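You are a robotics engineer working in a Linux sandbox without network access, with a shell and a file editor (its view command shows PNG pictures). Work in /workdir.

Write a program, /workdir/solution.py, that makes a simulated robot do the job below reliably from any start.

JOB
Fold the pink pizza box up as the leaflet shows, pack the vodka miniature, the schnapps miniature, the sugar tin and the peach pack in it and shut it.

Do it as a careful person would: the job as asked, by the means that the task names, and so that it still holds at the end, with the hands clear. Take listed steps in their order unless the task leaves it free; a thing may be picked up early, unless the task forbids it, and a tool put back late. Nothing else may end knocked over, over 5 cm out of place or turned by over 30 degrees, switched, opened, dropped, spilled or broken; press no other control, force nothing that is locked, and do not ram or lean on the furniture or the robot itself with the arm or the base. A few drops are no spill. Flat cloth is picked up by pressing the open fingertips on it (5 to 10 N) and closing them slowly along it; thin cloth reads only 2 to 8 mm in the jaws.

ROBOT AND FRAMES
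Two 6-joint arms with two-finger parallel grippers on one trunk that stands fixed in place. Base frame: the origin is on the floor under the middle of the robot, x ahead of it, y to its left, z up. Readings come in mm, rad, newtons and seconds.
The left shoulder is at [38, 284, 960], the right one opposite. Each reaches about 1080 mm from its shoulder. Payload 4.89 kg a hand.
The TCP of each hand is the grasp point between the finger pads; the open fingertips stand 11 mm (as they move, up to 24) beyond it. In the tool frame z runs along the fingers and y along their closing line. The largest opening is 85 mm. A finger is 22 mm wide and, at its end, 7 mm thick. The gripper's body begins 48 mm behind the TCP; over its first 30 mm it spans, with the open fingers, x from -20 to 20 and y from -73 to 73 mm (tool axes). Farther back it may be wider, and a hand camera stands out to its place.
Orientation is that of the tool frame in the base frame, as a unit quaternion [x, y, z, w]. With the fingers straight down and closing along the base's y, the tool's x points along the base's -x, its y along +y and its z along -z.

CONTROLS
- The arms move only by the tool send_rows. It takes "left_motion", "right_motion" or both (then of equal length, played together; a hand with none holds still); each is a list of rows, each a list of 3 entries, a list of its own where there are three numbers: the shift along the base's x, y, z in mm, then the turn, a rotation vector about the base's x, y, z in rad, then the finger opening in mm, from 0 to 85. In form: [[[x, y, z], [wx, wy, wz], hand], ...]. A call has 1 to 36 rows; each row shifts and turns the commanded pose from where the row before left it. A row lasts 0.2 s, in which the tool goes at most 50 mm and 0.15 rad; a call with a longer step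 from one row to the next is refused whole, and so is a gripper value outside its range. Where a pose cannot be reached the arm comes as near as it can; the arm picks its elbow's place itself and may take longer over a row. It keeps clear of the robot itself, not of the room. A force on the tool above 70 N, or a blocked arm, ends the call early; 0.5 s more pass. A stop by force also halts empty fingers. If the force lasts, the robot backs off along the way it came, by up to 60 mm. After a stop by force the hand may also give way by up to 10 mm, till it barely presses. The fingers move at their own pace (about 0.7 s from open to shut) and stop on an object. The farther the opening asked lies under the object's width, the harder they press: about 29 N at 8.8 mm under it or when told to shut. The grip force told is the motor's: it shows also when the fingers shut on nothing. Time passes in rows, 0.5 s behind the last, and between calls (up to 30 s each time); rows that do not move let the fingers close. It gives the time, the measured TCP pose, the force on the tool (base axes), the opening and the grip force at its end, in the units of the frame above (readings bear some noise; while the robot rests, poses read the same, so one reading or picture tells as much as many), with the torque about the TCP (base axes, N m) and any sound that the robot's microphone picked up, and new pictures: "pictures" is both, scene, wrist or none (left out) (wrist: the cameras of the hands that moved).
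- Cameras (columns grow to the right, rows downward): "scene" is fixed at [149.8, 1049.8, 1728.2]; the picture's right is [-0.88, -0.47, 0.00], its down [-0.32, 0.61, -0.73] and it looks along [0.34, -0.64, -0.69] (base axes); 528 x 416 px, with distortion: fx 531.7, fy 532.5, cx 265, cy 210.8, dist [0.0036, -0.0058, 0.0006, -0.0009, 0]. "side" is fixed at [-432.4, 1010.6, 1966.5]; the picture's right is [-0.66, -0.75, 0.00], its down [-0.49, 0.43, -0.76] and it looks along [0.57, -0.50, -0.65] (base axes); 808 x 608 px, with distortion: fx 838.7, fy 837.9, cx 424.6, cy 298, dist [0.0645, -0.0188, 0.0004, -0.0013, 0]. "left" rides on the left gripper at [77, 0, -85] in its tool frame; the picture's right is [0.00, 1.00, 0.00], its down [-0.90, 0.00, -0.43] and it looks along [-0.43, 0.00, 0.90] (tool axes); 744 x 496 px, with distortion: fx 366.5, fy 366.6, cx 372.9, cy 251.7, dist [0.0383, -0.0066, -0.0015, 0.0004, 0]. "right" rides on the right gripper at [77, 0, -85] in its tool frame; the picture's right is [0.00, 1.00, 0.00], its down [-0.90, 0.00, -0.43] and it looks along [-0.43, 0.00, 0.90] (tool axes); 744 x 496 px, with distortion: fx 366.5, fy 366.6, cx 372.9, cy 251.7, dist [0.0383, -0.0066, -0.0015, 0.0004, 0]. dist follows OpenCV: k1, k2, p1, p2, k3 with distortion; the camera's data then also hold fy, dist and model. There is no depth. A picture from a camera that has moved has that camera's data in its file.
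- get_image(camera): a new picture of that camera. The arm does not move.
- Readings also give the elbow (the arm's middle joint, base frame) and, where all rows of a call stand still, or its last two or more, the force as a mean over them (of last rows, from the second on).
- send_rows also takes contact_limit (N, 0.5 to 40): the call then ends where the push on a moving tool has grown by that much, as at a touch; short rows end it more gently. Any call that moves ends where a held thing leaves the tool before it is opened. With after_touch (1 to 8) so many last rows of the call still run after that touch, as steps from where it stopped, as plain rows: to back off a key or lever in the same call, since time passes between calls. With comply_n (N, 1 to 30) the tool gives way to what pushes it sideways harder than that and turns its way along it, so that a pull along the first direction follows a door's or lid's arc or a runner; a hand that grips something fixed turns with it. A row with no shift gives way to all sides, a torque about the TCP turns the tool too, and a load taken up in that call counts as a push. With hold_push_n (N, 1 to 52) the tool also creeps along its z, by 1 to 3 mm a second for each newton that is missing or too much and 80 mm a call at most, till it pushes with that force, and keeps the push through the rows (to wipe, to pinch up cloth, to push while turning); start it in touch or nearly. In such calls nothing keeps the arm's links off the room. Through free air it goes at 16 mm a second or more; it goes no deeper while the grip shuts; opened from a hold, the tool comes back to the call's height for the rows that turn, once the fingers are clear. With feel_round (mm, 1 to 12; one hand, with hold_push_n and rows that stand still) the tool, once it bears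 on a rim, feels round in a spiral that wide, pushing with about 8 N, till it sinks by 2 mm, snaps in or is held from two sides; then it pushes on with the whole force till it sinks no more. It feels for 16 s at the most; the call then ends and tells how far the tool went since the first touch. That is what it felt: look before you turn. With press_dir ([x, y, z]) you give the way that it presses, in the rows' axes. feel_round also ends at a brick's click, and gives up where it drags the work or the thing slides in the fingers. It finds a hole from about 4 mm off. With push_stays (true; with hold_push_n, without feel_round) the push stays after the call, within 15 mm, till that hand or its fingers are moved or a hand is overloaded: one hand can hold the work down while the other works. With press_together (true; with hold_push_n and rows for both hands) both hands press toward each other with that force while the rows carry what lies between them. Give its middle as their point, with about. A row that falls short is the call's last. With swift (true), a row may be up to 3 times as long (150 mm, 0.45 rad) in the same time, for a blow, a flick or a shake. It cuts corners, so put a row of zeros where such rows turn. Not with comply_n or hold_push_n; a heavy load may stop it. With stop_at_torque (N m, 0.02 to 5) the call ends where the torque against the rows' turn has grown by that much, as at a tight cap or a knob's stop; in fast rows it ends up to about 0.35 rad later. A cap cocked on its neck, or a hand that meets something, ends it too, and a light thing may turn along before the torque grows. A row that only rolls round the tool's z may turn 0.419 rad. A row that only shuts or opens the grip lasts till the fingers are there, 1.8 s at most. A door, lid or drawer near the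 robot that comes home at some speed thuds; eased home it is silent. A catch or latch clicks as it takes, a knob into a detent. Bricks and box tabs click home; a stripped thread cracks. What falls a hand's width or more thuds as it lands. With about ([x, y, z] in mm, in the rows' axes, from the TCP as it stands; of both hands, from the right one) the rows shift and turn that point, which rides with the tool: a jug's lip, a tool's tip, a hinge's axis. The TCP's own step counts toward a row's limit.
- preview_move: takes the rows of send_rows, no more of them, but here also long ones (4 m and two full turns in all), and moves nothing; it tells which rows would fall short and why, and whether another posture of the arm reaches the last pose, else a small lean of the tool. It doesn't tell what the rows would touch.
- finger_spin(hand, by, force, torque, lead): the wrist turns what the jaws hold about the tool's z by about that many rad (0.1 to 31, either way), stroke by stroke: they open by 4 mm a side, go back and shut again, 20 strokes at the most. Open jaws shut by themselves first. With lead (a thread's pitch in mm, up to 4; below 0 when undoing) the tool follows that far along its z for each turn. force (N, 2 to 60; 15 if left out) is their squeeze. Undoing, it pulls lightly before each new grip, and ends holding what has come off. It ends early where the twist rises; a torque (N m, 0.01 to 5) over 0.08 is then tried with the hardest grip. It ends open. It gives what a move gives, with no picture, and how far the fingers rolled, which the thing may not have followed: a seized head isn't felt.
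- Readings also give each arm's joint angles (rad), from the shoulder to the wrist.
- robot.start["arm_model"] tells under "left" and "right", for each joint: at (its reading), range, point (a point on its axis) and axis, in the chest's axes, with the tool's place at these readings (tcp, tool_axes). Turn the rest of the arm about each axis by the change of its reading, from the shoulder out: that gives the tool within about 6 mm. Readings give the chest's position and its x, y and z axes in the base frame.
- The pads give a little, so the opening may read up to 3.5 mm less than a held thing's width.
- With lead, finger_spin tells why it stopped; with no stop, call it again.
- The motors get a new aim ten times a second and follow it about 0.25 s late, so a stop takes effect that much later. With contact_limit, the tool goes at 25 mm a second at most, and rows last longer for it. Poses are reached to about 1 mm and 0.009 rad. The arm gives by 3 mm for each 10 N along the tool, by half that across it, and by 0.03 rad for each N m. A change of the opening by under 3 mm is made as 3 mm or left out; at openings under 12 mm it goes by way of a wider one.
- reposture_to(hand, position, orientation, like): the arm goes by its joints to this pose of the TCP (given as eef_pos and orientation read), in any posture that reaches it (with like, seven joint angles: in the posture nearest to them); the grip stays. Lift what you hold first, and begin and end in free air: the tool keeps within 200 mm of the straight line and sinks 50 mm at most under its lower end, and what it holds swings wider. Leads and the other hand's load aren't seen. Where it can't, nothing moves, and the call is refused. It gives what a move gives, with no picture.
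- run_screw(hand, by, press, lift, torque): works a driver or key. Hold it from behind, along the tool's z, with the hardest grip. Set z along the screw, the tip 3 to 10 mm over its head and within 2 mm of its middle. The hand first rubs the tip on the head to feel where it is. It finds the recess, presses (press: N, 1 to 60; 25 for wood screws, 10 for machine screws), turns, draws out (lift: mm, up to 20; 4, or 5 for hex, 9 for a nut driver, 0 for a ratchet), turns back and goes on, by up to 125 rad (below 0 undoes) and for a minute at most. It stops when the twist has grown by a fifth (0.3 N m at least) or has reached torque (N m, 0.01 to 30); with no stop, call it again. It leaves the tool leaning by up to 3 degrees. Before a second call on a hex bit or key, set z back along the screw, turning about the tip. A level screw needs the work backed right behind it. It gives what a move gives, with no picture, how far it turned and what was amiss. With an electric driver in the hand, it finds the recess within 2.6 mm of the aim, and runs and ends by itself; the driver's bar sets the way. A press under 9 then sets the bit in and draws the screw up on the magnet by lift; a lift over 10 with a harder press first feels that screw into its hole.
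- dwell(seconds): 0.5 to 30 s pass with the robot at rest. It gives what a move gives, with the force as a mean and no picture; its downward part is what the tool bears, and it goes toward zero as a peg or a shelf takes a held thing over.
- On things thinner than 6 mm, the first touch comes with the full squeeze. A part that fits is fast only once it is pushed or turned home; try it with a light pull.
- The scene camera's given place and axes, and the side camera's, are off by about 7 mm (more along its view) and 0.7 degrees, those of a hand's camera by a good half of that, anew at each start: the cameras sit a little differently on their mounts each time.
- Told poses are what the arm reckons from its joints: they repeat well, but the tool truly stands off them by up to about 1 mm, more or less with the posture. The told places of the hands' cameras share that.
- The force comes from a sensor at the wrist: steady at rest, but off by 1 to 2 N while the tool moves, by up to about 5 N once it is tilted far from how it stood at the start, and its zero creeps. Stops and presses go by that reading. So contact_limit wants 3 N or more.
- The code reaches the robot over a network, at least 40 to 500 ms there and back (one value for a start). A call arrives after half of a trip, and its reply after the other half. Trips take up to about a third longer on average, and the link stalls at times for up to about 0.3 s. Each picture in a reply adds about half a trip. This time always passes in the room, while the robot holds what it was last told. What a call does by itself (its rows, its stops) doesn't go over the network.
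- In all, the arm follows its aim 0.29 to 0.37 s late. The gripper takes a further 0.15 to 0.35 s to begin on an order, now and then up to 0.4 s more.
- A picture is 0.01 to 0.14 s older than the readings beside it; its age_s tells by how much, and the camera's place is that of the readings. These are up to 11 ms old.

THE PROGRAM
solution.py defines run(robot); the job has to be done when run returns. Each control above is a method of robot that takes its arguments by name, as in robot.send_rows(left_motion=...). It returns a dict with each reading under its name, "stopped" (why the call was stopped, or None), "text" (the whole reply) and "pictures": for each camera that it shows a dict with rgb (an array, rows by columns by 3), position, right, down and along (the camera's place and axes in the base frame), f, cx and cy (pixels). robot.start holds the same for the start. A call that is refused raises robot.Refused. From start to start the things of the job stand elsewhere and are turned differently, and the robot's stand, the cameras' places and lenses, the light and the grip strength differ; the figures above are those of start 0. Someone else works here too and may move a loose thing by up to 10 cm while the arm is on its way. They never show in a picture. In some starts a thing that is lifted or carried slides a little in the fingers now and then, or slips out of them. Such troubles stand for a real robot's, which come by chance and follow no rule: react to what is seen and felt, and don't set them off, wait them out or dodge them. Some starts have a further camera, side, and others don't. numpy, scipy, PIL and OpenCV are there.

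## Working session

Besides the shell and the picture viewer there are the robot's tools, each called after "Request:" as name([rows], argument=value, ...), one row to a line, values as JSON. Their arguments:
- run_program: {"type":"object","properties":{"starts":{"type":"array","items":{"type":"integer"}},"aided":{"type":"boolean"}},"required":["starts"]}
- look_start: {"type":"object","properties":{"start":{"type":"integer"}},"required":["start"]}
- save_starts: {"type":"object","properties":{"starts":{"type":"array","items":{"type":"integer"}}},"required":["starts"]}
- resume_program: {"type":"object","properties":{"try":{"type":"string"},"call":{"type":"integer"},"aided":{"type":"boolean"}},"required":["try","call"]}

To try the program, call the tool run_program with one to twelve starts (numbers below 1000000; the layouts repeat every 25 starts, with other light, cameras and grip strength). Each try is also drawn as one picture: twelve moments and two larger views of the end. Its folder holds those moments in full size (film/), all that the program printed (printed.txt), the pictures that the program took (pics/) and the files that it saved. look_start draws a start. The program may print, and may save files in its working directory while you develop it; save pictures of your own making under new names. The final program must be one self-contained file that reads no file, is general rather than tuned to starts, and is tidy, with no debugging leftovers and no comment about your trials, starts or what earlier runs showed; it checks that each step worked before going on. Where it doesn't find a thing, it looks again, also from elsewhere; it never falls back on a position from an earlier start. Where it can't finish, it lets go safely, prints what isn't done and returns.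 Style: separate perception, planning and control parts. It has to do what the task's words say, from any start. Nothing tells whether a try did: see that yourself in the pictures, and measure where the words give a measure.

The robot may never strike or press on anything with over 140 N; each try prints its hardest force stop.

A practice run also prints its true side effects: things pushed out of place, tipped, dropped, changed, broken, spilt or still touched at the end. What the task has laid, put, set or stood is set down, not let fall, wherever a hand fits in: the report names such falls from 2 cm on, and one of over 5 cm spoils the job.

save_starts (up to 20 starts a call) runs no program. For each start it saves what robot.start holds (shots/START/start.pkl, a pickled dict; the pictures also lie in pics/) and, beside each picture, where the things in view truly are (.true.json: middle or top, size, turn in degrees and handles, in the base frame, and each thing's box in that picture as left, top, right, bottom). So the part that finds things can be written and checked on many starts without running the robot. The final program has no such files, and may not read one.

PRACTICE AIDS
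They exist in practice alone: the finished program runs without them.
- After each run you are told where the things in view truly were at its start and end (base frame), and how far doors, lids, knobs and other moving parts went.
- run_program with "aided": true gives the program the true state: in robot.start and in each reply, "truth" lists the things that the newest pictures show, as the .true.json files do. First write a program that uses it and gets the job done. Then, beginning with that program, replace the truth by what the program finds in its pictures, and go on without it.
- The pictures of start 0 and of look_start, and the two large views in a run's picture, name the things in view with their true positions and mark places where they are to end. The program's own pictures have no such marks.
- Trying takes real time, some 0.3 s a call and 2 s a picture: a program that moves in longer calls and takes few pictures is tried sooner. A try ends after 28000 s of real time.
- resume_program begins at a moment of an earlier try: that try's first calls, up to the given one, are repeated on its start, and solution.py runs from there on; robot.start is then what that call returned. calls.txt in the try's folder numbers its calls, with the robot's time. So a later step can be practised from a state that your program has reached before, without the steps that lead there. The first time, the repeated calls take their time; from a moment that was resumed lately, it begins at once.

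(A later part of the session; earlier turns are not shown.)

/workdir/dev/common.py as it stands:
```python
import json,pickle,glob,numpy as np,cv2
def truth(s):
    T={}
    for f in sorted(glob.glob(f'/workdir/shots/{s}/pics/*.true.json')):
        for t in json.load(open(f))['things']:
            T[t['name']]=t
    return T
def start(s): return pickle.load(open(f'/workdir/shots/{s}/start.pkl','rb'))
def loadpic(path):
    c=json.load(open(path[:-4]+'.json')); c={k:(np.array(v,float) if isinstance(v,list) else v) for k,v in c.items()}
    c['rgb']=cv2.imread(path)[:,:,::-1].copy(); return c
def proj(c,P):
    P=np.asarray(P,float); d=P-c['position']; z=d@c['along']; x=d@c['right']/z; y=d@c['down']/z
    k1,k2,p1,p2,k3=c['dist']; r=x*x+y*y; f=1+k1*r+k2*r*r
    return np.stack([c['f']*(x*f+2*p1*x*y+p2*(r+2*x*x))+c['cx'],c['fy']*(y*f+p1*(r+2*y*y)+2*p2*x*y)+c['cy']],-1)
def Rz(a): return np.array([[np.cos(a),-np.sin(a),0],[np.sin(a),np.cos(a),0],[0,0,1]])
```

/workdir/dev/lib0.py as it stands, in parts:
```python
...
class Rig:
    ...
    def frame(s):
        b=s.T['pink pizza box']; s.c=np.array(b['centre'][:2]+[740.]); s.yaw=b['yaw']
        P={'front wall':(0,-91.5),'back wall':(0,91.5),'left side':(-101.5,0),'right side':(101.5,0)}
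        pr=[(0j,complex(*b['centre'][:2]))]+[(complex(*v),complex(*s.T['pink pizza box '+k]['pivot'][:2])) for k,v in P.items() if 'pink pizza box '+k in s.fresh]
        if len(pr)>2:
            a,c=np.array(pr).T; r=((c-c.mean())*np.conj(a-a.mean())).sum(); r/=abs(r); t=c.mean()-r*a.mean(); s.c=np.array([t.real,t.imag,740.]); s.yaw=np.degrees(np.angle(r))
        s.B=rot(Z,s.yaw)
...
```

View /workdir/dev/m.png

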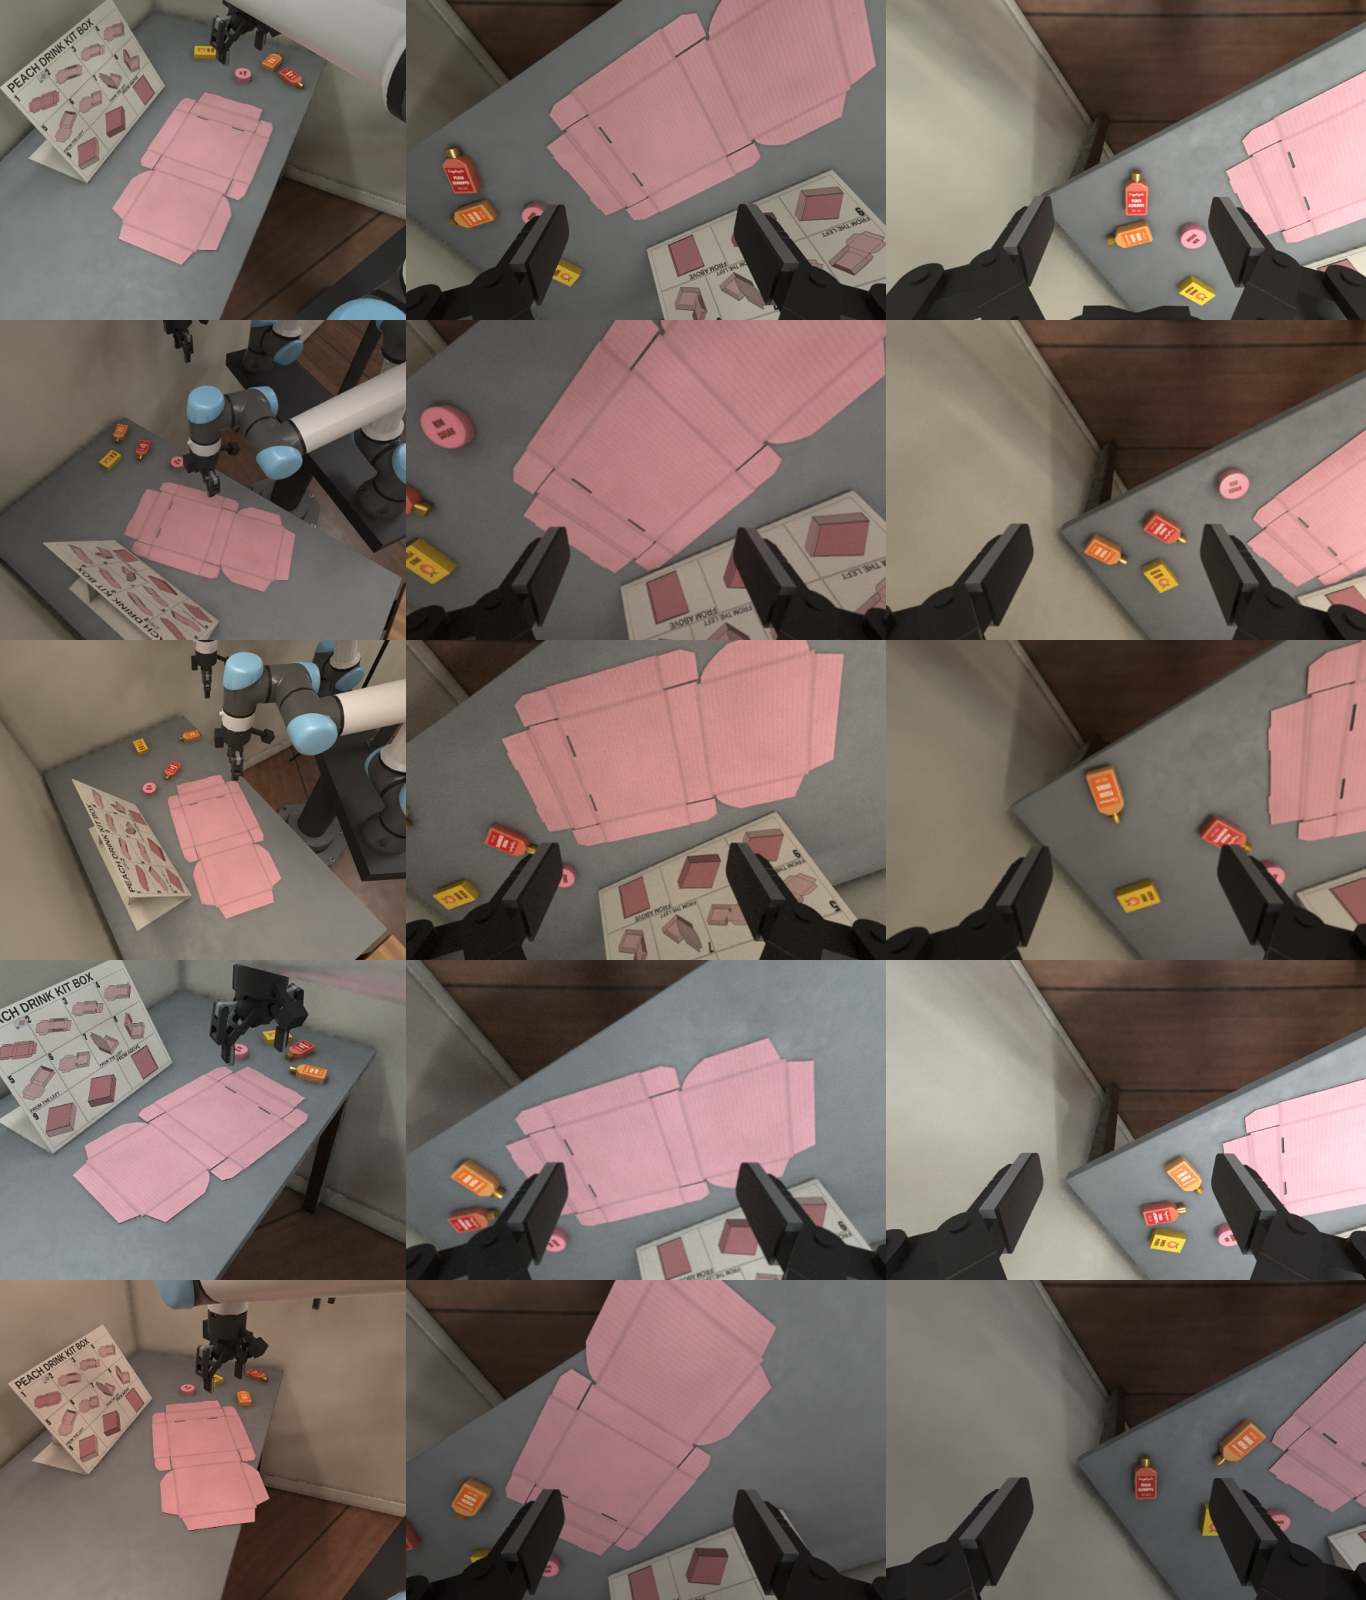

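```bash
mkdir -p /workdir/src && cd /workdir/src && cat > a_model.py <<'E'
"""Fold the pizza box from its flat blank, pack the four things into it and shut it.

Lengths are in mm, angles in degrees, forces in N.  The box frame has its origin on the
table under the middle of the box's floor, x toward the right side and y toward the lid.
"""
import re
from collections import namedtuple
from dataclasses import dataclass, field, replace

import cv2
import numpy as np
from scipy.ndimage import gaussian_filter1d, map_coordinates
from scipy.optimize import least_squares
from scipy.spatial.transform import Rotation

HANDS = ('left', 'right')
UP = np.array([0.0, 0.0, 1.0])


class Failure(Exception):
    """A step did not work."""


# ======================================================================================
# Geometry and the model of the blank
# ======================================================================================

def vec(x, y, z=0.0):
    return np.array([x, y, z], float)


def heading(azimuth):
    return vec(np.cos(np.radians(azimuth)), np.sin(np.radians(azimuth)))


def azimuth_of(direction):
    return float(np.degrees(np.arctan2(direction[1], direction[0])))


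def turned(degrees):
    """Rotation matrix of a rotation vector given in degrees."""
    return Rotation.from_rotvec(np.radians(degrees)).as_matrix()


Panel = namedtuple('Panel', 'parent hinge outward outline')


def blank_panels():
    """The flat blank.  A panel folds up about a line through hinge, across its outward azimuth."""
    def strip(parent, y0, y1, half0, half1=None):
        half1 = half1 or half0
        return Panel(parent, (0, y0), 90 if y1 > y0 else 270,
                     [(-half0, y0), (half0, y0), (half1, y1), (-half1, y1)])

    panels = {
        'floor': strip(None, -91.5, 91.5, 101.5),
        'front wall': strip('floor', -91.5, -140.7, 103),
        'wall top': strip('front wall', -140.7, -147.4, 98.5),
        'inner wall': strip('wall top', -147.4, -195, 98.5, 96),
        'back wall': strip('floor', 91.5, 140.6, 101.5),
        'lid': strip('back wall', 140.6, 313.6, 97),
        'flap': strip('lid', 313.6, 354, 92, 80),
    }
    paired = {
        'side': ('floor', (101.5, 0), 0, [(101.5, -88.2), (150.5, -88.2), (150.5, 88.2), (101.5, 88.2)]),
        'front ear': ('{} side', (0, -88.2), 270,
                      [(104.5, -88.2), (148.5, -88.2), (148.5, -128), (138.5, -148), (104.5, -148)]),
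        'back ear': ('{} side', (0, 88.2), 90,
                     [(104.5, 88.2), (148.5, 88.2), (148.5, 124), (138.5, 144), (104.5, 144)]),
        'tab': ('inner wall', (0, -195), 270, [(40, -195), (73, -195), (71, -198), (42, -198)]),
        'wing': ('lid', (97, 0), 0, [(97, 147), (105, 148.5), (115, 154), (123, 163), (131, 176),
                                     (138, 191), (138, 291), (97, 306)]),
    }
    for side, sign in (('right', 1), ('left', -1)):
        for name, (parent, (hx, hy), outward, outline) in paired.items():
            panels[f'{side} {name}'] = Panel(parent.format(side), (sign * hx, hy), (90 + sign * (outward - 90)) % 360,
                                             [(sign * x, y) for x, y in outline])
    return panels


PANELS = blank_panels()
CARD = 3.0              # thickness of the card; the creases lie at half of it
USUAL_TABLE = 740.0     # first guess of the table's height, which is then measured


@dataclass
class Box:
    """Where the box stands and how far each crease is folded."""
    origin: np.ndarray
    yaw: float
    angles: dict = field(default_factory=dict)

    def place(self, point):
        """A point of the box frame in the base frame."""
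        return self.origin + np.asarray(point, float) @ turned(UP * self.yaw).T

    def local(self, point):
        return (np.asarray(point, float) - self.origin) @ turned(UP * self.yaw)

    def folded(self, angles):
        return replace(self, angles={**self.angles, **angles})

    def frames(self):
        """For each panel, the rotation and shift from the flat blank to the base frame."""
        frames = {None: (turned(UP * self.yaw), self.origin)}
        for name, panel in PANELS.items():
            rotation, shift = frames[panel.parent]
            if self.angles.get(name):
                hinge = vec(*panel.hinge, CARD / 2)
                fold = turned(heading(panel.outward - 90) * self.angles[name])
                rotation, shift = rotation @ fold, shift + rotation @ (hinge - fold @ hinge)
            frames[name] = rotation, shift
        return [frames[name] for name in PANELS]

    def carry(self, panel_numbers, points):
        """Points of the flat blank, each on the panel with the given number, in the base frame."""
        rotations, shifts = map(np.array, zip(*self.frames()))
        return np.einsum('nij,...nj->...ni', rotations[panel_numbers], points) + shifts[panel_numbers]


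E
cat > b_see.py <<'E'
# ======================================================================================
# Perception
# ======================================================================================

class View:
    """A picture with its camera.  mount is the camera's error: a shift and a turn in its own axes."""

    def __init__(self, camera, picture, mount=np.zeros(6)):
        self.camera = camera
        self.mount = mount
        self.rgb = cv2.GaussianBlur(np.asarray(picture['rgb'], np.float32), (0, 0), 0.8)
        self.told_position = np.array(picture['position'], float)
        self.told_axes = Rotation.from_matrix(np.c_[picture['right'], picture['down'], picture['along']]).as_matrix()
        self.focal = np.array([picture['f'], picture.get('fy', picture['f'])])
        self.centre = np.array([picture['cx'], picture['cy']])
        self.distortion = picture.get('dist', [0] * 5)
        red, green, blue = np.moveaxis(self.rgb, 2, 0)
        self.pinkness = (red + blue - 2 * green) / (red + blue + 2 * green + 80)
        self.brightness = self.rgb.max(axis=2)

    def pose(self, mount=None):
        mount = self.mount if mount is None else mount
        return self.told_position + self.told_axes @ mount[:3], self.told_axes @ turned(mount[3:])

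    def project(self, points, mount=None):
        position, axes = self.pose(mount)
        local = (points - position) @ axes
        x, y = np.moveaxis(np.clip(local[..., :2] / np.maximum(local[..., 2:], 1), -20, 20), -1, 0)
        k1, k2, p1, p2, k3 = self.distortion
        r2 = np.minimum(x * x + y * y, 2.5)
        radial = 1 + r2 * (k1 + r2 * (k2 + r2 * k3)) + 2 * (p1 * y + p2 * x)
        return np.stack([x * radial + p2 * r2, y * radial + p1 * r2], -1) * self.focal + self.centre

    def from_above(self, image, points):
        """The image resampled at a grid of points of the room; NaN where the picture ends."""
        pixels = self.project(points).astype(np.float32)
        return cv2.remap(image, pixels, None, cv2.INTER_LINEAR, borderValue=(np.nan,) * 4)


def sample(image, pixels):
    return map_coordinates(image, [pixels[..., 1], pixels[..., 0]], order=1, cval=np.nan)


def level_grid(centre, half, cell):
    """A square, level grid of points: rows run along y, columns along x."""
    x, y = np.meshgrid(*[np.arange(-half, half + cell / 2, cell)] * 2)
    return centre + np.stack([x, y, np.zeros_like(x)], -1)


def rim_points(spacing=5.0):
    """Points along the rims of all panels: panel numbers, places and directions on the flat blank."""
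    numbers, places, directions = [], [], []
    for number, panel in enumerate(PANELS.values()):
        corners = [vec(x, y, CARD / 2) for x, y in panel.outline]
        for a, b in zip(corners, corners[1:] + corners[:1]):
            length = np.linalg.norm(b - a)
            count = int(length / spacing)
            for k in range(1, count):
                numbers.append(number)
                places.append(a + (b - a) * k / count)
                directions.append((b - a) / length)
    return np.array(numbers), np.array(places), np.array(directions)


RIM = rim_points()
Outline = namedtuple('Outline', 'panels points pixels normals')


def silhouette(box, view):
    mask = np.zeros(view.pinkness.shape, np.uint8)
    for panel, (rotation, shift) in zip(PANELS.values(), box.frames()):
        corners = np.array([(x, y, z) for x, y in panel.outline for z in (0, CARD)]) @ rotation.T + shift
        cv2.fillConvexPoly(mask, cv2.convexHull(np.round(view.project(corners) * 8).astype(np.int32)), 1, shift=3)
    return mask.astype(np.float32)


def expected_outline(box, view):
    """The rim points that should part card from background in the picture, with outward normals."""
    numbers, places, directions = RIM
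    middle, ahead, upper = view.project(box.carry(numbers, np.array([places, places + directions, places + UP])))
    normals = (ahead - middle)[:, ::-1] * [1, -1]
    normals /= np.linalg.norm(normals, axis=1, keepdims=True) + 1e-9
    mask = silhouette(box, view)
    step = sum(sample(mask, middle - k * normals) - sample(mask, middle + k * normals) for k in (5, 9)) / 2
    normals *= np.sign(np.nan_to_num(step))[:, None]
    points = places + np.outer(np.sum((upper - middle) * normals, axis=1) > 0, UP * CARD / 2)
    keep = np.abs(step) > 0.95
    numbers, points = numbers[keep], points[keep]
    return Outline(numbers, points, view.project(box.carry(numbers, points)), normals[keep])


def seen_outline(box, view, span):
    """The expected outline, moved onto the card's edge where one shows within span pixels."""
    expected = expected_outline(box, view)
    offsets = np.arange(-span - 4, span + 4.1, 0.5)
    lines = expected.pixels[:, None] + offsets[:, None] * expected.normals[:, None]
    along = expected.normals[:, None, ::-1] * [1, -1]
    profiles = np.mean([sample(view.pinkness, lines + k * along) for k in (-2, 0, 2)], axis=0)
    profiles = np.minimum(profiles, 0.13)
    slopes = np.nan_to_num(-gaussian_filter1d(profiles, 2.0, axis=1, order=1))
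    best = 8 + np.argmax(slopes[:, 8:-8], axis=1)
    rows = np.arange(len(best))
    before, peak, after = (slopes[rows, best + k] for k in (-1, 0, 1))
    shift = offsets[best] + 0.25 * (after - before) / np.maximum(2 * peak - before - after, 1e-9)
    inside, outside = profiles[rows, best - 8], profiles[rows, best + 8]
    keep = ((peak >= np.maximum(before, after)) & (inside > 0.04) & (inside - outside > 0.035)
            & (sample(view.brightness, lines[rows, best + 8]) > 40))
    pixels = expected.pixels + shift[:, None] * expected.normals
    return Outline(expected.panels[keep], expected.points[keep], pixels[keep], expected.normals[keep])


def outline_errors(box, view, outline, mount=None):
    pixels = view.project(box.carry(outline.panels, outline.points), mount)
    return np.sum((pixels - outline.pixels) * outline.normals, axis=1)


def agreement(box, views):
    """The share of the expected outline that the pictures bear out."""
    expected = sum(len(expected_outline(box, view).panels) for view in views)
    return sum(len(seen_outline(box, view, 2).panels) for view in views) / max(expected, 60)


def fit_box(box, views, loose=None, spans=(14, 7, 3)):
    """Fit the box's place to the pictures, and the angles in loose, each as uncertain as given there."""
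    loose = loose or {}
    scales = np.array([10, 10, 3, *loose.values()], float)

    def changed(x):
        dx, dy, dyaw, *folds = x * scales
        angles = {name: box.angles.get(name, 0) + fold for name, fold in zip(loose, folds)}
        return replace(box, origin=box.origin + vec(dx, dy), yaw=box.yaw + dyaw).folded(angles)

    def errors(x, outlines):
        return np.concatenate([x] + [outline_errors(changed(x), *pair) for pair in zip(views, outlines)])

    x = np.zeros(len(scales))
    for span in spans:
        outlines = [seen_outline(changed(x), view, span) for view in views]
        x = least_squares(errors, x, args=(outlines,), loss='cauchy', f_scale=span / 4, max_nfev=15).x
    return changed(x)


def calibrate(box, views):
    """Fit the flat blank's place, the table's height and each camera's mount to several views."""
    cameras = sorted({view.camera for view in views})
    scales = np.array([30, 30, 30, 10] + ([2.5] * 3 + [0.25] * 3) * len(cameras))

    def changed(x):
        values = x * scales
        return (replace(box, origin=box.origin + values[:3], yaw=box.yaw + values[3]),
                dict(zip(cameras, values[4:].reshape(-1, 6))))

    def errors(x, outlines):
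        moved, mounts = changed(x)
        return np.concatenate([np.repeat(x, 100) / 3] + [outline_errors(moved, view, outline, mounts[view.camera])
                                                         for view, outline in zip(views, outlines)])

    x = np.zeros(len(scales))
    for span in (20, 10, 5, 3):
        outlines = [seen_outline(changed(x)[0], view, span) for view in views]
        x = least_squares(errors, x, args=(outlines,), loss='soft_l1', f_scale=span / 4, max_nfev=15).x
        for view in views:
            view.mount = changed(x)[1][view.camera]
    return changed(x)


def search_box(box, views, half, turns, cell=5.0):
    """The place within half of the box's present one, turned by one of turns, that best fits the pictures."""
    radius = 380
    grid = level_grid(box.origin, half + radius, cell)
    slopes = np.zeros(grid.shape[:2] + (2,), np.float32)
    for view in views:
        pinkness = view.from_above(np.clip(view.pinkness, 0, 0.11), grid)
        slopes += np.nan_to_num(np.stack(np.gradient(pinkness), -1))
    slopes = cv2.GaussianBlur(slopes, (0, 0), 1.2)
    eye = views[0].pose()[0]
    shadows = []
    for panel, (rotation, shift) in zip(PANELS.values(), box.frames()):
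        rays = np.array([vec(x, y) for x, y in panel.outline]) @ rotation.T + shift - eye
        shadows.append(eye + rays * (box.origin[2] - eye[2]) / np.minimum(rays[:, 2:], -20) - box.origin)
    found = []
    for turn in turns:
        shape = np.zeros((int(2 * radius / cell) + 1,) * 2, np.uint8)
        for shadow in shadows:
            corners = ((shadow @ turned(UP * turn).T)[:, :2] + radius) / cell
            cv2.fillPoly(shape, [np.round(corners * 8).astype(np.int32)], 1, shift=3)
        template = np.stack(np.gradient(shape.astype(np.float32)), -1)
        _, score, _, (column, row) = cv2.minMaxLoc(cv2.matchTemplate(slopes, template, cv2.TM_CCORR))
        found.append((score, column * cell - half, row * cell - half, turn))
    _, dx, dy, turn = max(found)
    return replace(box, origin=box.origin + vec(dx, dy), yaw=box.yaw + turn)


E
cd ../dev; cat > t1.py <<'E'
from common import *
import time
exec(open('../src/a_model.py').read()+open('../src/b_see.py').read())
np.set_printoptions(precision=1,suppress=True,linewidth=200)
for i in range(25):
    s=start(i); b=truth(i)['pink pizza box']; t=time.time()
    vs=[View(k,s['pictures'][k]) for k in('scene','left','right')]
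    b0=search_box(Box(vec(700,100,740),0),vs,400,range(-180,180,3)); t1=time.time()
    b1,m=calibrate(b0,vs)
    print(i,b0.origin[:2]-b['centre'][:2],b0.yaw-b['yaw'],b1.origin-[*b['centre'][:2],740],round(b1.yaw-b['yaw'],1),[round(agreement(b1,[v]),2) for v in vs],'%.1f %.1f'%(t1-t,time.time()-t1),m['left'])
E
python3 t1.py
```

```text
0 [4. 1.] -1.0 [0.7 2.  0.1] -0.4 [1.0, 1.0, 1.0] 0.6 0.2 [ 0.4 -0.6 -2.1  0.1  0.  -0.1]
1 [2. 1.] -2.0 [-1.1  1.9  0.5] -0.4 [1.0, 1.0, 0.83] 0.6 0.2 [0.1 0.6 0.5 0.  0.  0.2]
2 [ 5. -1.] 1.0 [ 2.6 -0.5  5.4] 0.1 [1.0, 0.85, 0.88] 0.6 0.2 [-0.9 -1.3 -1.1  0.2  0.   0.1]
3 [9. 5.] 1.0 [3.1 2.1 7.8] 0.3 [0.75, 1.0, 1.0] 0.6 0.2 [ 2.6  5.6 -4.7 -0.1  0.1  0.1]
4 [-3. -8.] -1.0 [-6.4 -1.9  6.6] -0.4 [1.0, 1.0, 1.0] 0.6 0.2 [-0.4 -1.8 -1.9  0.2 -0.1  0.1]
5 [-4. -2.] 0.0 [-3.5 -1.3  1.1] -0.3 [1.0, 1.0, 0.57] 0.6 0.2 [-0.2 -1.   0.4  0.1 -0.1  0.2]
6 [-2.  3.] -1.0 [-1.4  1.8 -5.2] -0.6 [1.0, 1.0, 0.9] 0.6 0.2 [-1.  -0.9 -0.2  0.1 -0.  -0.1]
7 [ 5. -1.] -1.0 [ 0.9 -4.   2.5] -0.5 [0.98, 0.96, 1.0] 0.7 0.2 [-5.6 -1.3 -2.1  0.2 -0.2 -0. ]
8 [2. 1.] -1.0 [-3.9  2.5  0.7] -0.4 [1.0, 0.94, 0.29] 0.7 0.2 [ 1.4 -1.2 -1.5  0.2  0.2  0. ]
9 [1. 4.] 1.0 [2.3 1.5 4. ] 0.0 [1.0, 1.0, 0.86] 0.7 0.2 [-0.9  0.2  2.7 -0.  -0.1  0.2]
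10 [ 1. 10.] 2.0 [ 1.7  6.3 -6. ] 0.7 [0.78, 0.86, 0.56] 0.7 0.2 [-0.3  1.5 -0.9  0.1  0.1 -0. ]
11 [-2.  1.] 0.0 [-4.8 -3.4  8.5] -0.4 [0.97, 0.9, 0.45] 0.6 0.2 [-3.7 -0.1 -0.2  0.2 -0.1 -0.1]
12 [-4.  3.] 1.0 [-1.8  1.1  1. ] 0.3 [1.0, 1.0, 0.99] 0.6 0.2 [ 1.9 -0.8 -1.8  0.2  0.3  0.1]
13 [-3. -7.] -1.0 [-4.5  3.7  7. ] 0.0 [0.99, 0.88, 0.0] 0.6 0.2 [ 6.7  0.6 -1.4 -0.1  0.3  0.2]
14 [-2.  2.] -1.0 [-1.1  1.8  0.3] -0.2 [1.0, 0.85, 0.39] 0.6 0.2 [-0.4  2.3 -0.7 -0.2 -0.2 -0. ]
15 [ 1. -6.] 1.0 [-1.7 -1.1  2.6] 0.3 [0.99, 1.0, 0.96] 0.6 0.2 [ 0.4 -1.  -1.6  0.2  0.   0. ]
16 [ 14. -11.] -1.0 [ 5.4 -1.   0.9] 0.0 [1.0, 0.95, 0.7] 0.6 0.2 [-1.4  0.3 -1.3  0.1  0.   0.1]
17 [ 4. -4.] 1.0 [-1.  -2.2  3.3] 0.0 [1.0, 0.96, 0.98] 0.6 0.2 [ 0.1 -0.7 -1.   0.2  0.1  0.2]
18 [1. 0.] 0.0 [-7.9  1.   2.7] -0.1 [1.0, 0.84, 0.48] 0.6 0.2 [-0.1 -1.1 -1.8 -0.   0.   0.1]
19 [-11.  -3.] 0.0 [-6.8 -2.8  2.6] -0.1 [0.97, 0.89, 1.0] 0.6 0.2 [-2.2  2.4 -0.9 -0.2 -0.2 -0. ]
20 [ 1. -2.] 0.0 [-3.3  5.1  4.5] -0.2 [1.0, 0.92, 0.93] 0.6 0.2 [ 4.3  0.6 -0.8  0.   0.2  0.3]
21 [-1.  0.] -1.0 [-1.8 -0.1  6. ] 0.1 [1.0, 0.96, 1.0] 0.6 0.2 [ 0.7 -0.6  1.3  0.1  0.1  0.1]
22 [-3. -2.] 0.0 [-5.1 -1.9  5.3] -0.3 [0.96, 0.87, 1.0] 0.6 0.2 [-0.7 -2.  -1.8  0.  -0.1 -0.1]
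23 [ 2. -1.] 0.0 [ 7.9 -0.2  8.6] 0.5 [0.99, 0.86, 0.0] 0.6 0.2 [-0.3  4.4 -1.6 -0.2 -0.   0. ]
24 [ 7. -8.] 1.0 [ 3.4 -4.9  2.1] 0.3 [0.96, 1.0, 1.0] 0.6 0.2 [-0.9  1.3  0.4 -0.1 -0.1 -0. ]
```

```bash
cd /workdir; for r in 019 021 022; do echo == $r; sed -E 's/box \[[^]]*\] -?[0-9]+ t[0-9]+//; s/[LR]BE=[-0-9.?]+ ?//g; s/FL \[[^]]*\]//; s/t=[0-9.]+ //' runs/${r}_start0/printed.txt | cut -c1-190; done
```

```text
== 019
1 first R [  -0.2 -178.3   40.4] e[0. 0. 0.] g85.5  FR [ 0.2 -8.7  2.4]  LS=91.7 RS=90.4 LFE=83.0 RFE=83.0 FW=2.2 WT=26.5 IW=16.1
2 in R [  -0.1 -174.3   42.2] e[ 0.1 -1.   1.8] g85.5  FR [ -0.3 -10.3   5.3]  LS=91.7 RS=90.4 LFE=83.0 RFE=83.0 WT=34.1 IW=16.4
3 in R [  -0.1 -170.8   45. ] e[ 0.  -2.5  4.6] g85.5  FR [ -3.1 -12.6  10.9]  LS=91.7 RS=90.4 LFE=83.0 RFE=83.0 WT=37.6 IW=17.9
4 in R [  -0.1 -158.7   37.4] e[ 0.1  4.6 -2.9] g85.2  FR [ 0.2 -0.6 -1.5]  LS=91.1 RS=90.4 LFE=83.0 RFE=83.0 FW=7.9 WT=36.9 IW=16.7
5 in R [   0.2 -153.9   37.2] e[ 0.3  4.4 -3.2] g85.2  FR [-0.5 -3.6 -1.4]  LS=90.8 RS=90.4 LFE=83.0 RFE=83.0 FW=11.9 WT=36.6 IW=16.3
6 in R [   0.2 -149.5   38.1] e[ 0.4  3.8 -2.3] g85.5  FR [ 0.4 -5.1 -0.5]  LS=90.7 RS=90.4 LFE=83.0 RFE=83.0 FW=12.8 WT=41.9 IW=17.5
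7 in R [   0.3 -145.3   38.3] e[ 0.4  3.  -2.1] g85.5  FR [ 0.3 -5.8  0.8]  LS=90.7 RS=90.4 LFE=83.0 RFE=83.0 FW=12.9 WT=48.9 IW=19.1
8 raise R [  -0.3 -105.    82.1] e[-0.3  5.2 -3.3] g85.2  FR [-1.3 -1.5 -2.7]  LS=88.9 RS=88.6 LFE=83.6 RFE=83.1 FW=31.5 WT=36.9 IW=14.1
9 raise R [  0.1 -87.5  91.8] e[ 0.1  5.5 -2.6] g85.2  FR [ 1.1 -1.6 -1. ]  LS=87.9 RS=87.5 LFE=84.7 RFE=84.3 FW=45.0 WT=35.6 IW=13.5
10 raise R [  0.3 -94.7 108.4] e[ 0.3  5.4 -2.3] g20.1  FR [-1.  -1.7  0.7]  LS=87.1 RS=86.5 LFE=86.4 RFE=86.1 FW=61.2 WT=36.0 IW=14.3
11 raise R [  0.6 -79.3 111.7] e[ 0.6  5.8 -2.6] g20.1  FR [-0.4 -1.8  0. ]  LS=87.0 RS=86.4 LFE=87.5 RFE=87.3 FW=71.0 WT=35.8 IW=14.1
12 roll R [  0.6 -60.3 108.2] e[ 0.6  5.8 -1.9] g19.5  FR [ 0.6 -0.9  2.3]  LS=87.0 RS=86.4 LFE=88.9 RFE=88.8 FW=83.4 WT=37.1 IW=14.2
13 roll R [  0.  -44.9  94.9] e[ 0.   5.6 -1.7] g20.1  FR [-0.1 -1.9  3.2]  LS=87.3 RS=86.4 LFE=90.8 RFE=91.9 FW=90.6 WT=48.0 IW=19.3
14 roll R [  0.1 -38.5  78.7] e[ 0.1  6.  -1.7] g20.1  FR [-0.4 -2.   3.7]  LS=88.1 RS=87.3 LFE=90.8? RFE=93.8 FW=90.6 WT=70.7 IW=20.9
== 021
1 behind R [   0.8 -175.9   94.9] e[ 0.6  0.1 -0.1] g48.3  FR [-0.4 -0.2  0. ]  LS=90.6 RS=90.0 LFE=87.6 RFE=87.1 FW=48.9 WT=57.8 IW=8.4
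2 push R [  -0.  -116.4   99.1] e[-0.  -0.4  0. ] g48.3  FR [-0.  -1.1  0. ]  LS=90.5 RS=89.6 LFE=88.3 RFE=87.9 FW=63.4 WT=62.6 IW=8.4
3 push R [  0.3 -80.5  86.7] e[ 0.3 -0.5  0.6] g48.3  FR [-0.9 -1.6  0.9]  LS=90.5 RS=89.6 LFE=89.2 RFE=89.0 FW=80.7 WT=75.0 IW=10.3
4 push R [  0.8 -71.9  73.5] e[0.8 0.1 0.4] g48.3  FR [-0.9 -1.1  1.2]  LS=90.5 RS=89.6 LFE=89.4 RFE=89.3 FW=85.8 WT=84.1 IW=12.0
   TEXT ['stopped in row 6 (right hand): the held thing left the tool; the commanded pose is now the measured one']
5 roll25! R [  0.2 -72.6  58.2] e[0. 0. 0.] g41.7  FR [-0.9 -0.7  1.5]  LS=90.5 RS=90.0 LFE=90.0 RFE=90.0 FW=90.5 WT=96.5 IW=17.4
6 roll45 R [  1.  -76.4  52. ] e[ 1.  -0.3  3.7] g33.9  FR [-0.6 -0.8  7.4]  LS=90.5 RS=90.0 LFE=90.0 RFE=90.0 FW=90.5 WT=98.5 IW=31.0
7 roll60 R [  0.9 -79.8  47.4] e[ 0.9 -0.   3.6] g27.3  FR [-0.8  0.1  6.8]  LS=90.5 RS=90.0 LFE=90.0 RFE=90.0 FW=90.5 WT=98.3 IW=46.7
8 roll70 R [  1.  -82.5  44.9] e[1. 0. 3.] g22.5  FR [-0.9  0.2  5.6]  LS=90.5 RS=90.0 LFE=90.0 RFE=90.0 FW=90.5 WT=98.2 IW=57.3
9 roll80 R [  0.8 -84.   44.8] e[0.8 1.4 3.9] g20.7  FR [1.5 3.3 6.3]  LS=90.5 RS=90.0 LFE=89.6 RFE=89.6 FW=88.9 WT=97.0 IW=61.8
10 pinch R [  0.8 -84.4  44.9] e[0.8 1.  4. ] g20.1  FR [1.9 3.7 6.5]  LS=90.5 RS=90.0 LFE=89.6 RFE=89.5 FW=88.8 WT=94.8 IW=65.1
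11 pinch R [  0.9 -84.5  44.9] e[0.9 0.9 4. ] g20.1  FR [1.3 3.1 5.7]  LS=90.5 RS=90.0 LFE=89.6 RFE=89.5 FW=88.8 WT=94.4 IW=65.7
12 open R [  1.2 -84.3  45.1] e[1.2 1.1 4.2] g30.0  FR [-0.4  1.8  2.2]  LS=90.5 RS=90.0 LFE=89.5 RFE=89.5 FW=88.4 WT=92.9 IW=57.8
13 up R [ -0.  -85.6 130.1] e[-0.  -0.1  0.1] g29.7  FR [-0.4 -0.1 -0.4]  LS=90.5 RS=89.9 LFE=87.7 RFE=87.3 FW=51.8 WT=58.1 IW=35.6
== 022
1 low R [  0.4 -77.9  41. ] e[ 0.4 -0.4  2.7] g32.1/2.3  FR [-0.2 -0.5  4.8]  LS=90.5 RS=90.0 LFE=90.0 RFE=90.0 FW=90.5 WT=98.0 IW=46.4
2 low R [  0.3 -79.7  38.7] e[ 0.3 -0.2  3.1] g27.9/2.4  FR [0.4 0.4 4.7]  LS=90.5 RS=90.0 LFE=90.0 RFE=90.0 FW=90.5 WT=98.1 IW=53.6
3 low R [  0.5 -81.2  38.1] e[0.5 0.3 2.2] g24.9/4.7  FR [0.6 1.7 3.9]  LS=90.5 RS=90.0 LFE=89.8 RFE=89.8 FW=90.3 WT=97.9 IW=58.7
4 low R [  0.3 -82.5  38. ] e[0.3 1.  1. ] g23.1/12.4  FR [3.1 2.  1.6]  LS=90.5 RS=90.0 LFE=89.6 RFE=89.5 FW=88.8 WT=96.8 IW=62.2
5 low R [  0.3 -83.3  38.1] e[ 0.3  1.2 -0. ] g22.5/16.7  FR [ 3.3  4.  -0.2]  LS=90.5 RS=90.0 LFE=89.6 RFE=89.5 FW=88.8 WT=93.3 IW=67.3
6 pinch R [  0.1 -84.1  38. ] e[ 0.1 -0.1  0. ] g20.7/24.1  FR [ 3.3 -0.  -0.1]  LS=90.5 RS=90.0 LFE=89.6 RFE=89.5 FW=88.7 WT=87.9 IW=75.2
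7 pinch R [ -0.  -85.8  38.8] e[-0.   0.2 -0.2] g17.7/25.6  FR [ 3.  -0.2 -0.3]  LS=90.5 RS=90.0 LFE=89.6 RFE=89.5 FW=88.8 WT=79.4 IW=88.3
8 pinch R [ -0.  -86.6  38.8] e[-0.   1.4 -0.2] g16.5/21.6  FR [ 0.9  2.5 -0.3]  LS=90.5 RS=90.0 LFE=89.6 RFE=89.6 FW=88.9 WT=76.0 IW=93.7
9 down R [ -0.  -86.7  38.6] e[-0.   1.3  4.6] g15.6/19.9  FR [1.9 3.4 8.3]  LS=90.5 RS=90.0 LFE=89.6 RFE=89.6 FW=89.0 WT=74.8 IW=95.8
   TEXT ['heard: click, click']
10 open R [ -0.2 -86.8  38.3] e[-0.2  1.2  4.3] g29.7/0.1  FR [-0.4 -0.2 -0.1]  LS=90.5 RS=90.0 LFE=89.6 RFE=89.6 FW=89.5 WT=80.5 IW=98.6
11 up R [ -1.1 -87.4 129.6] e[-0.8  0.5 -0.3] g29.7/0.1  FR [-0.7 -0.3 -0.5]  LS=90.5 RS=90.0 LFE=89.6 RFE=89.6 FW=89.5 WT=80.5 IW=98.6
```

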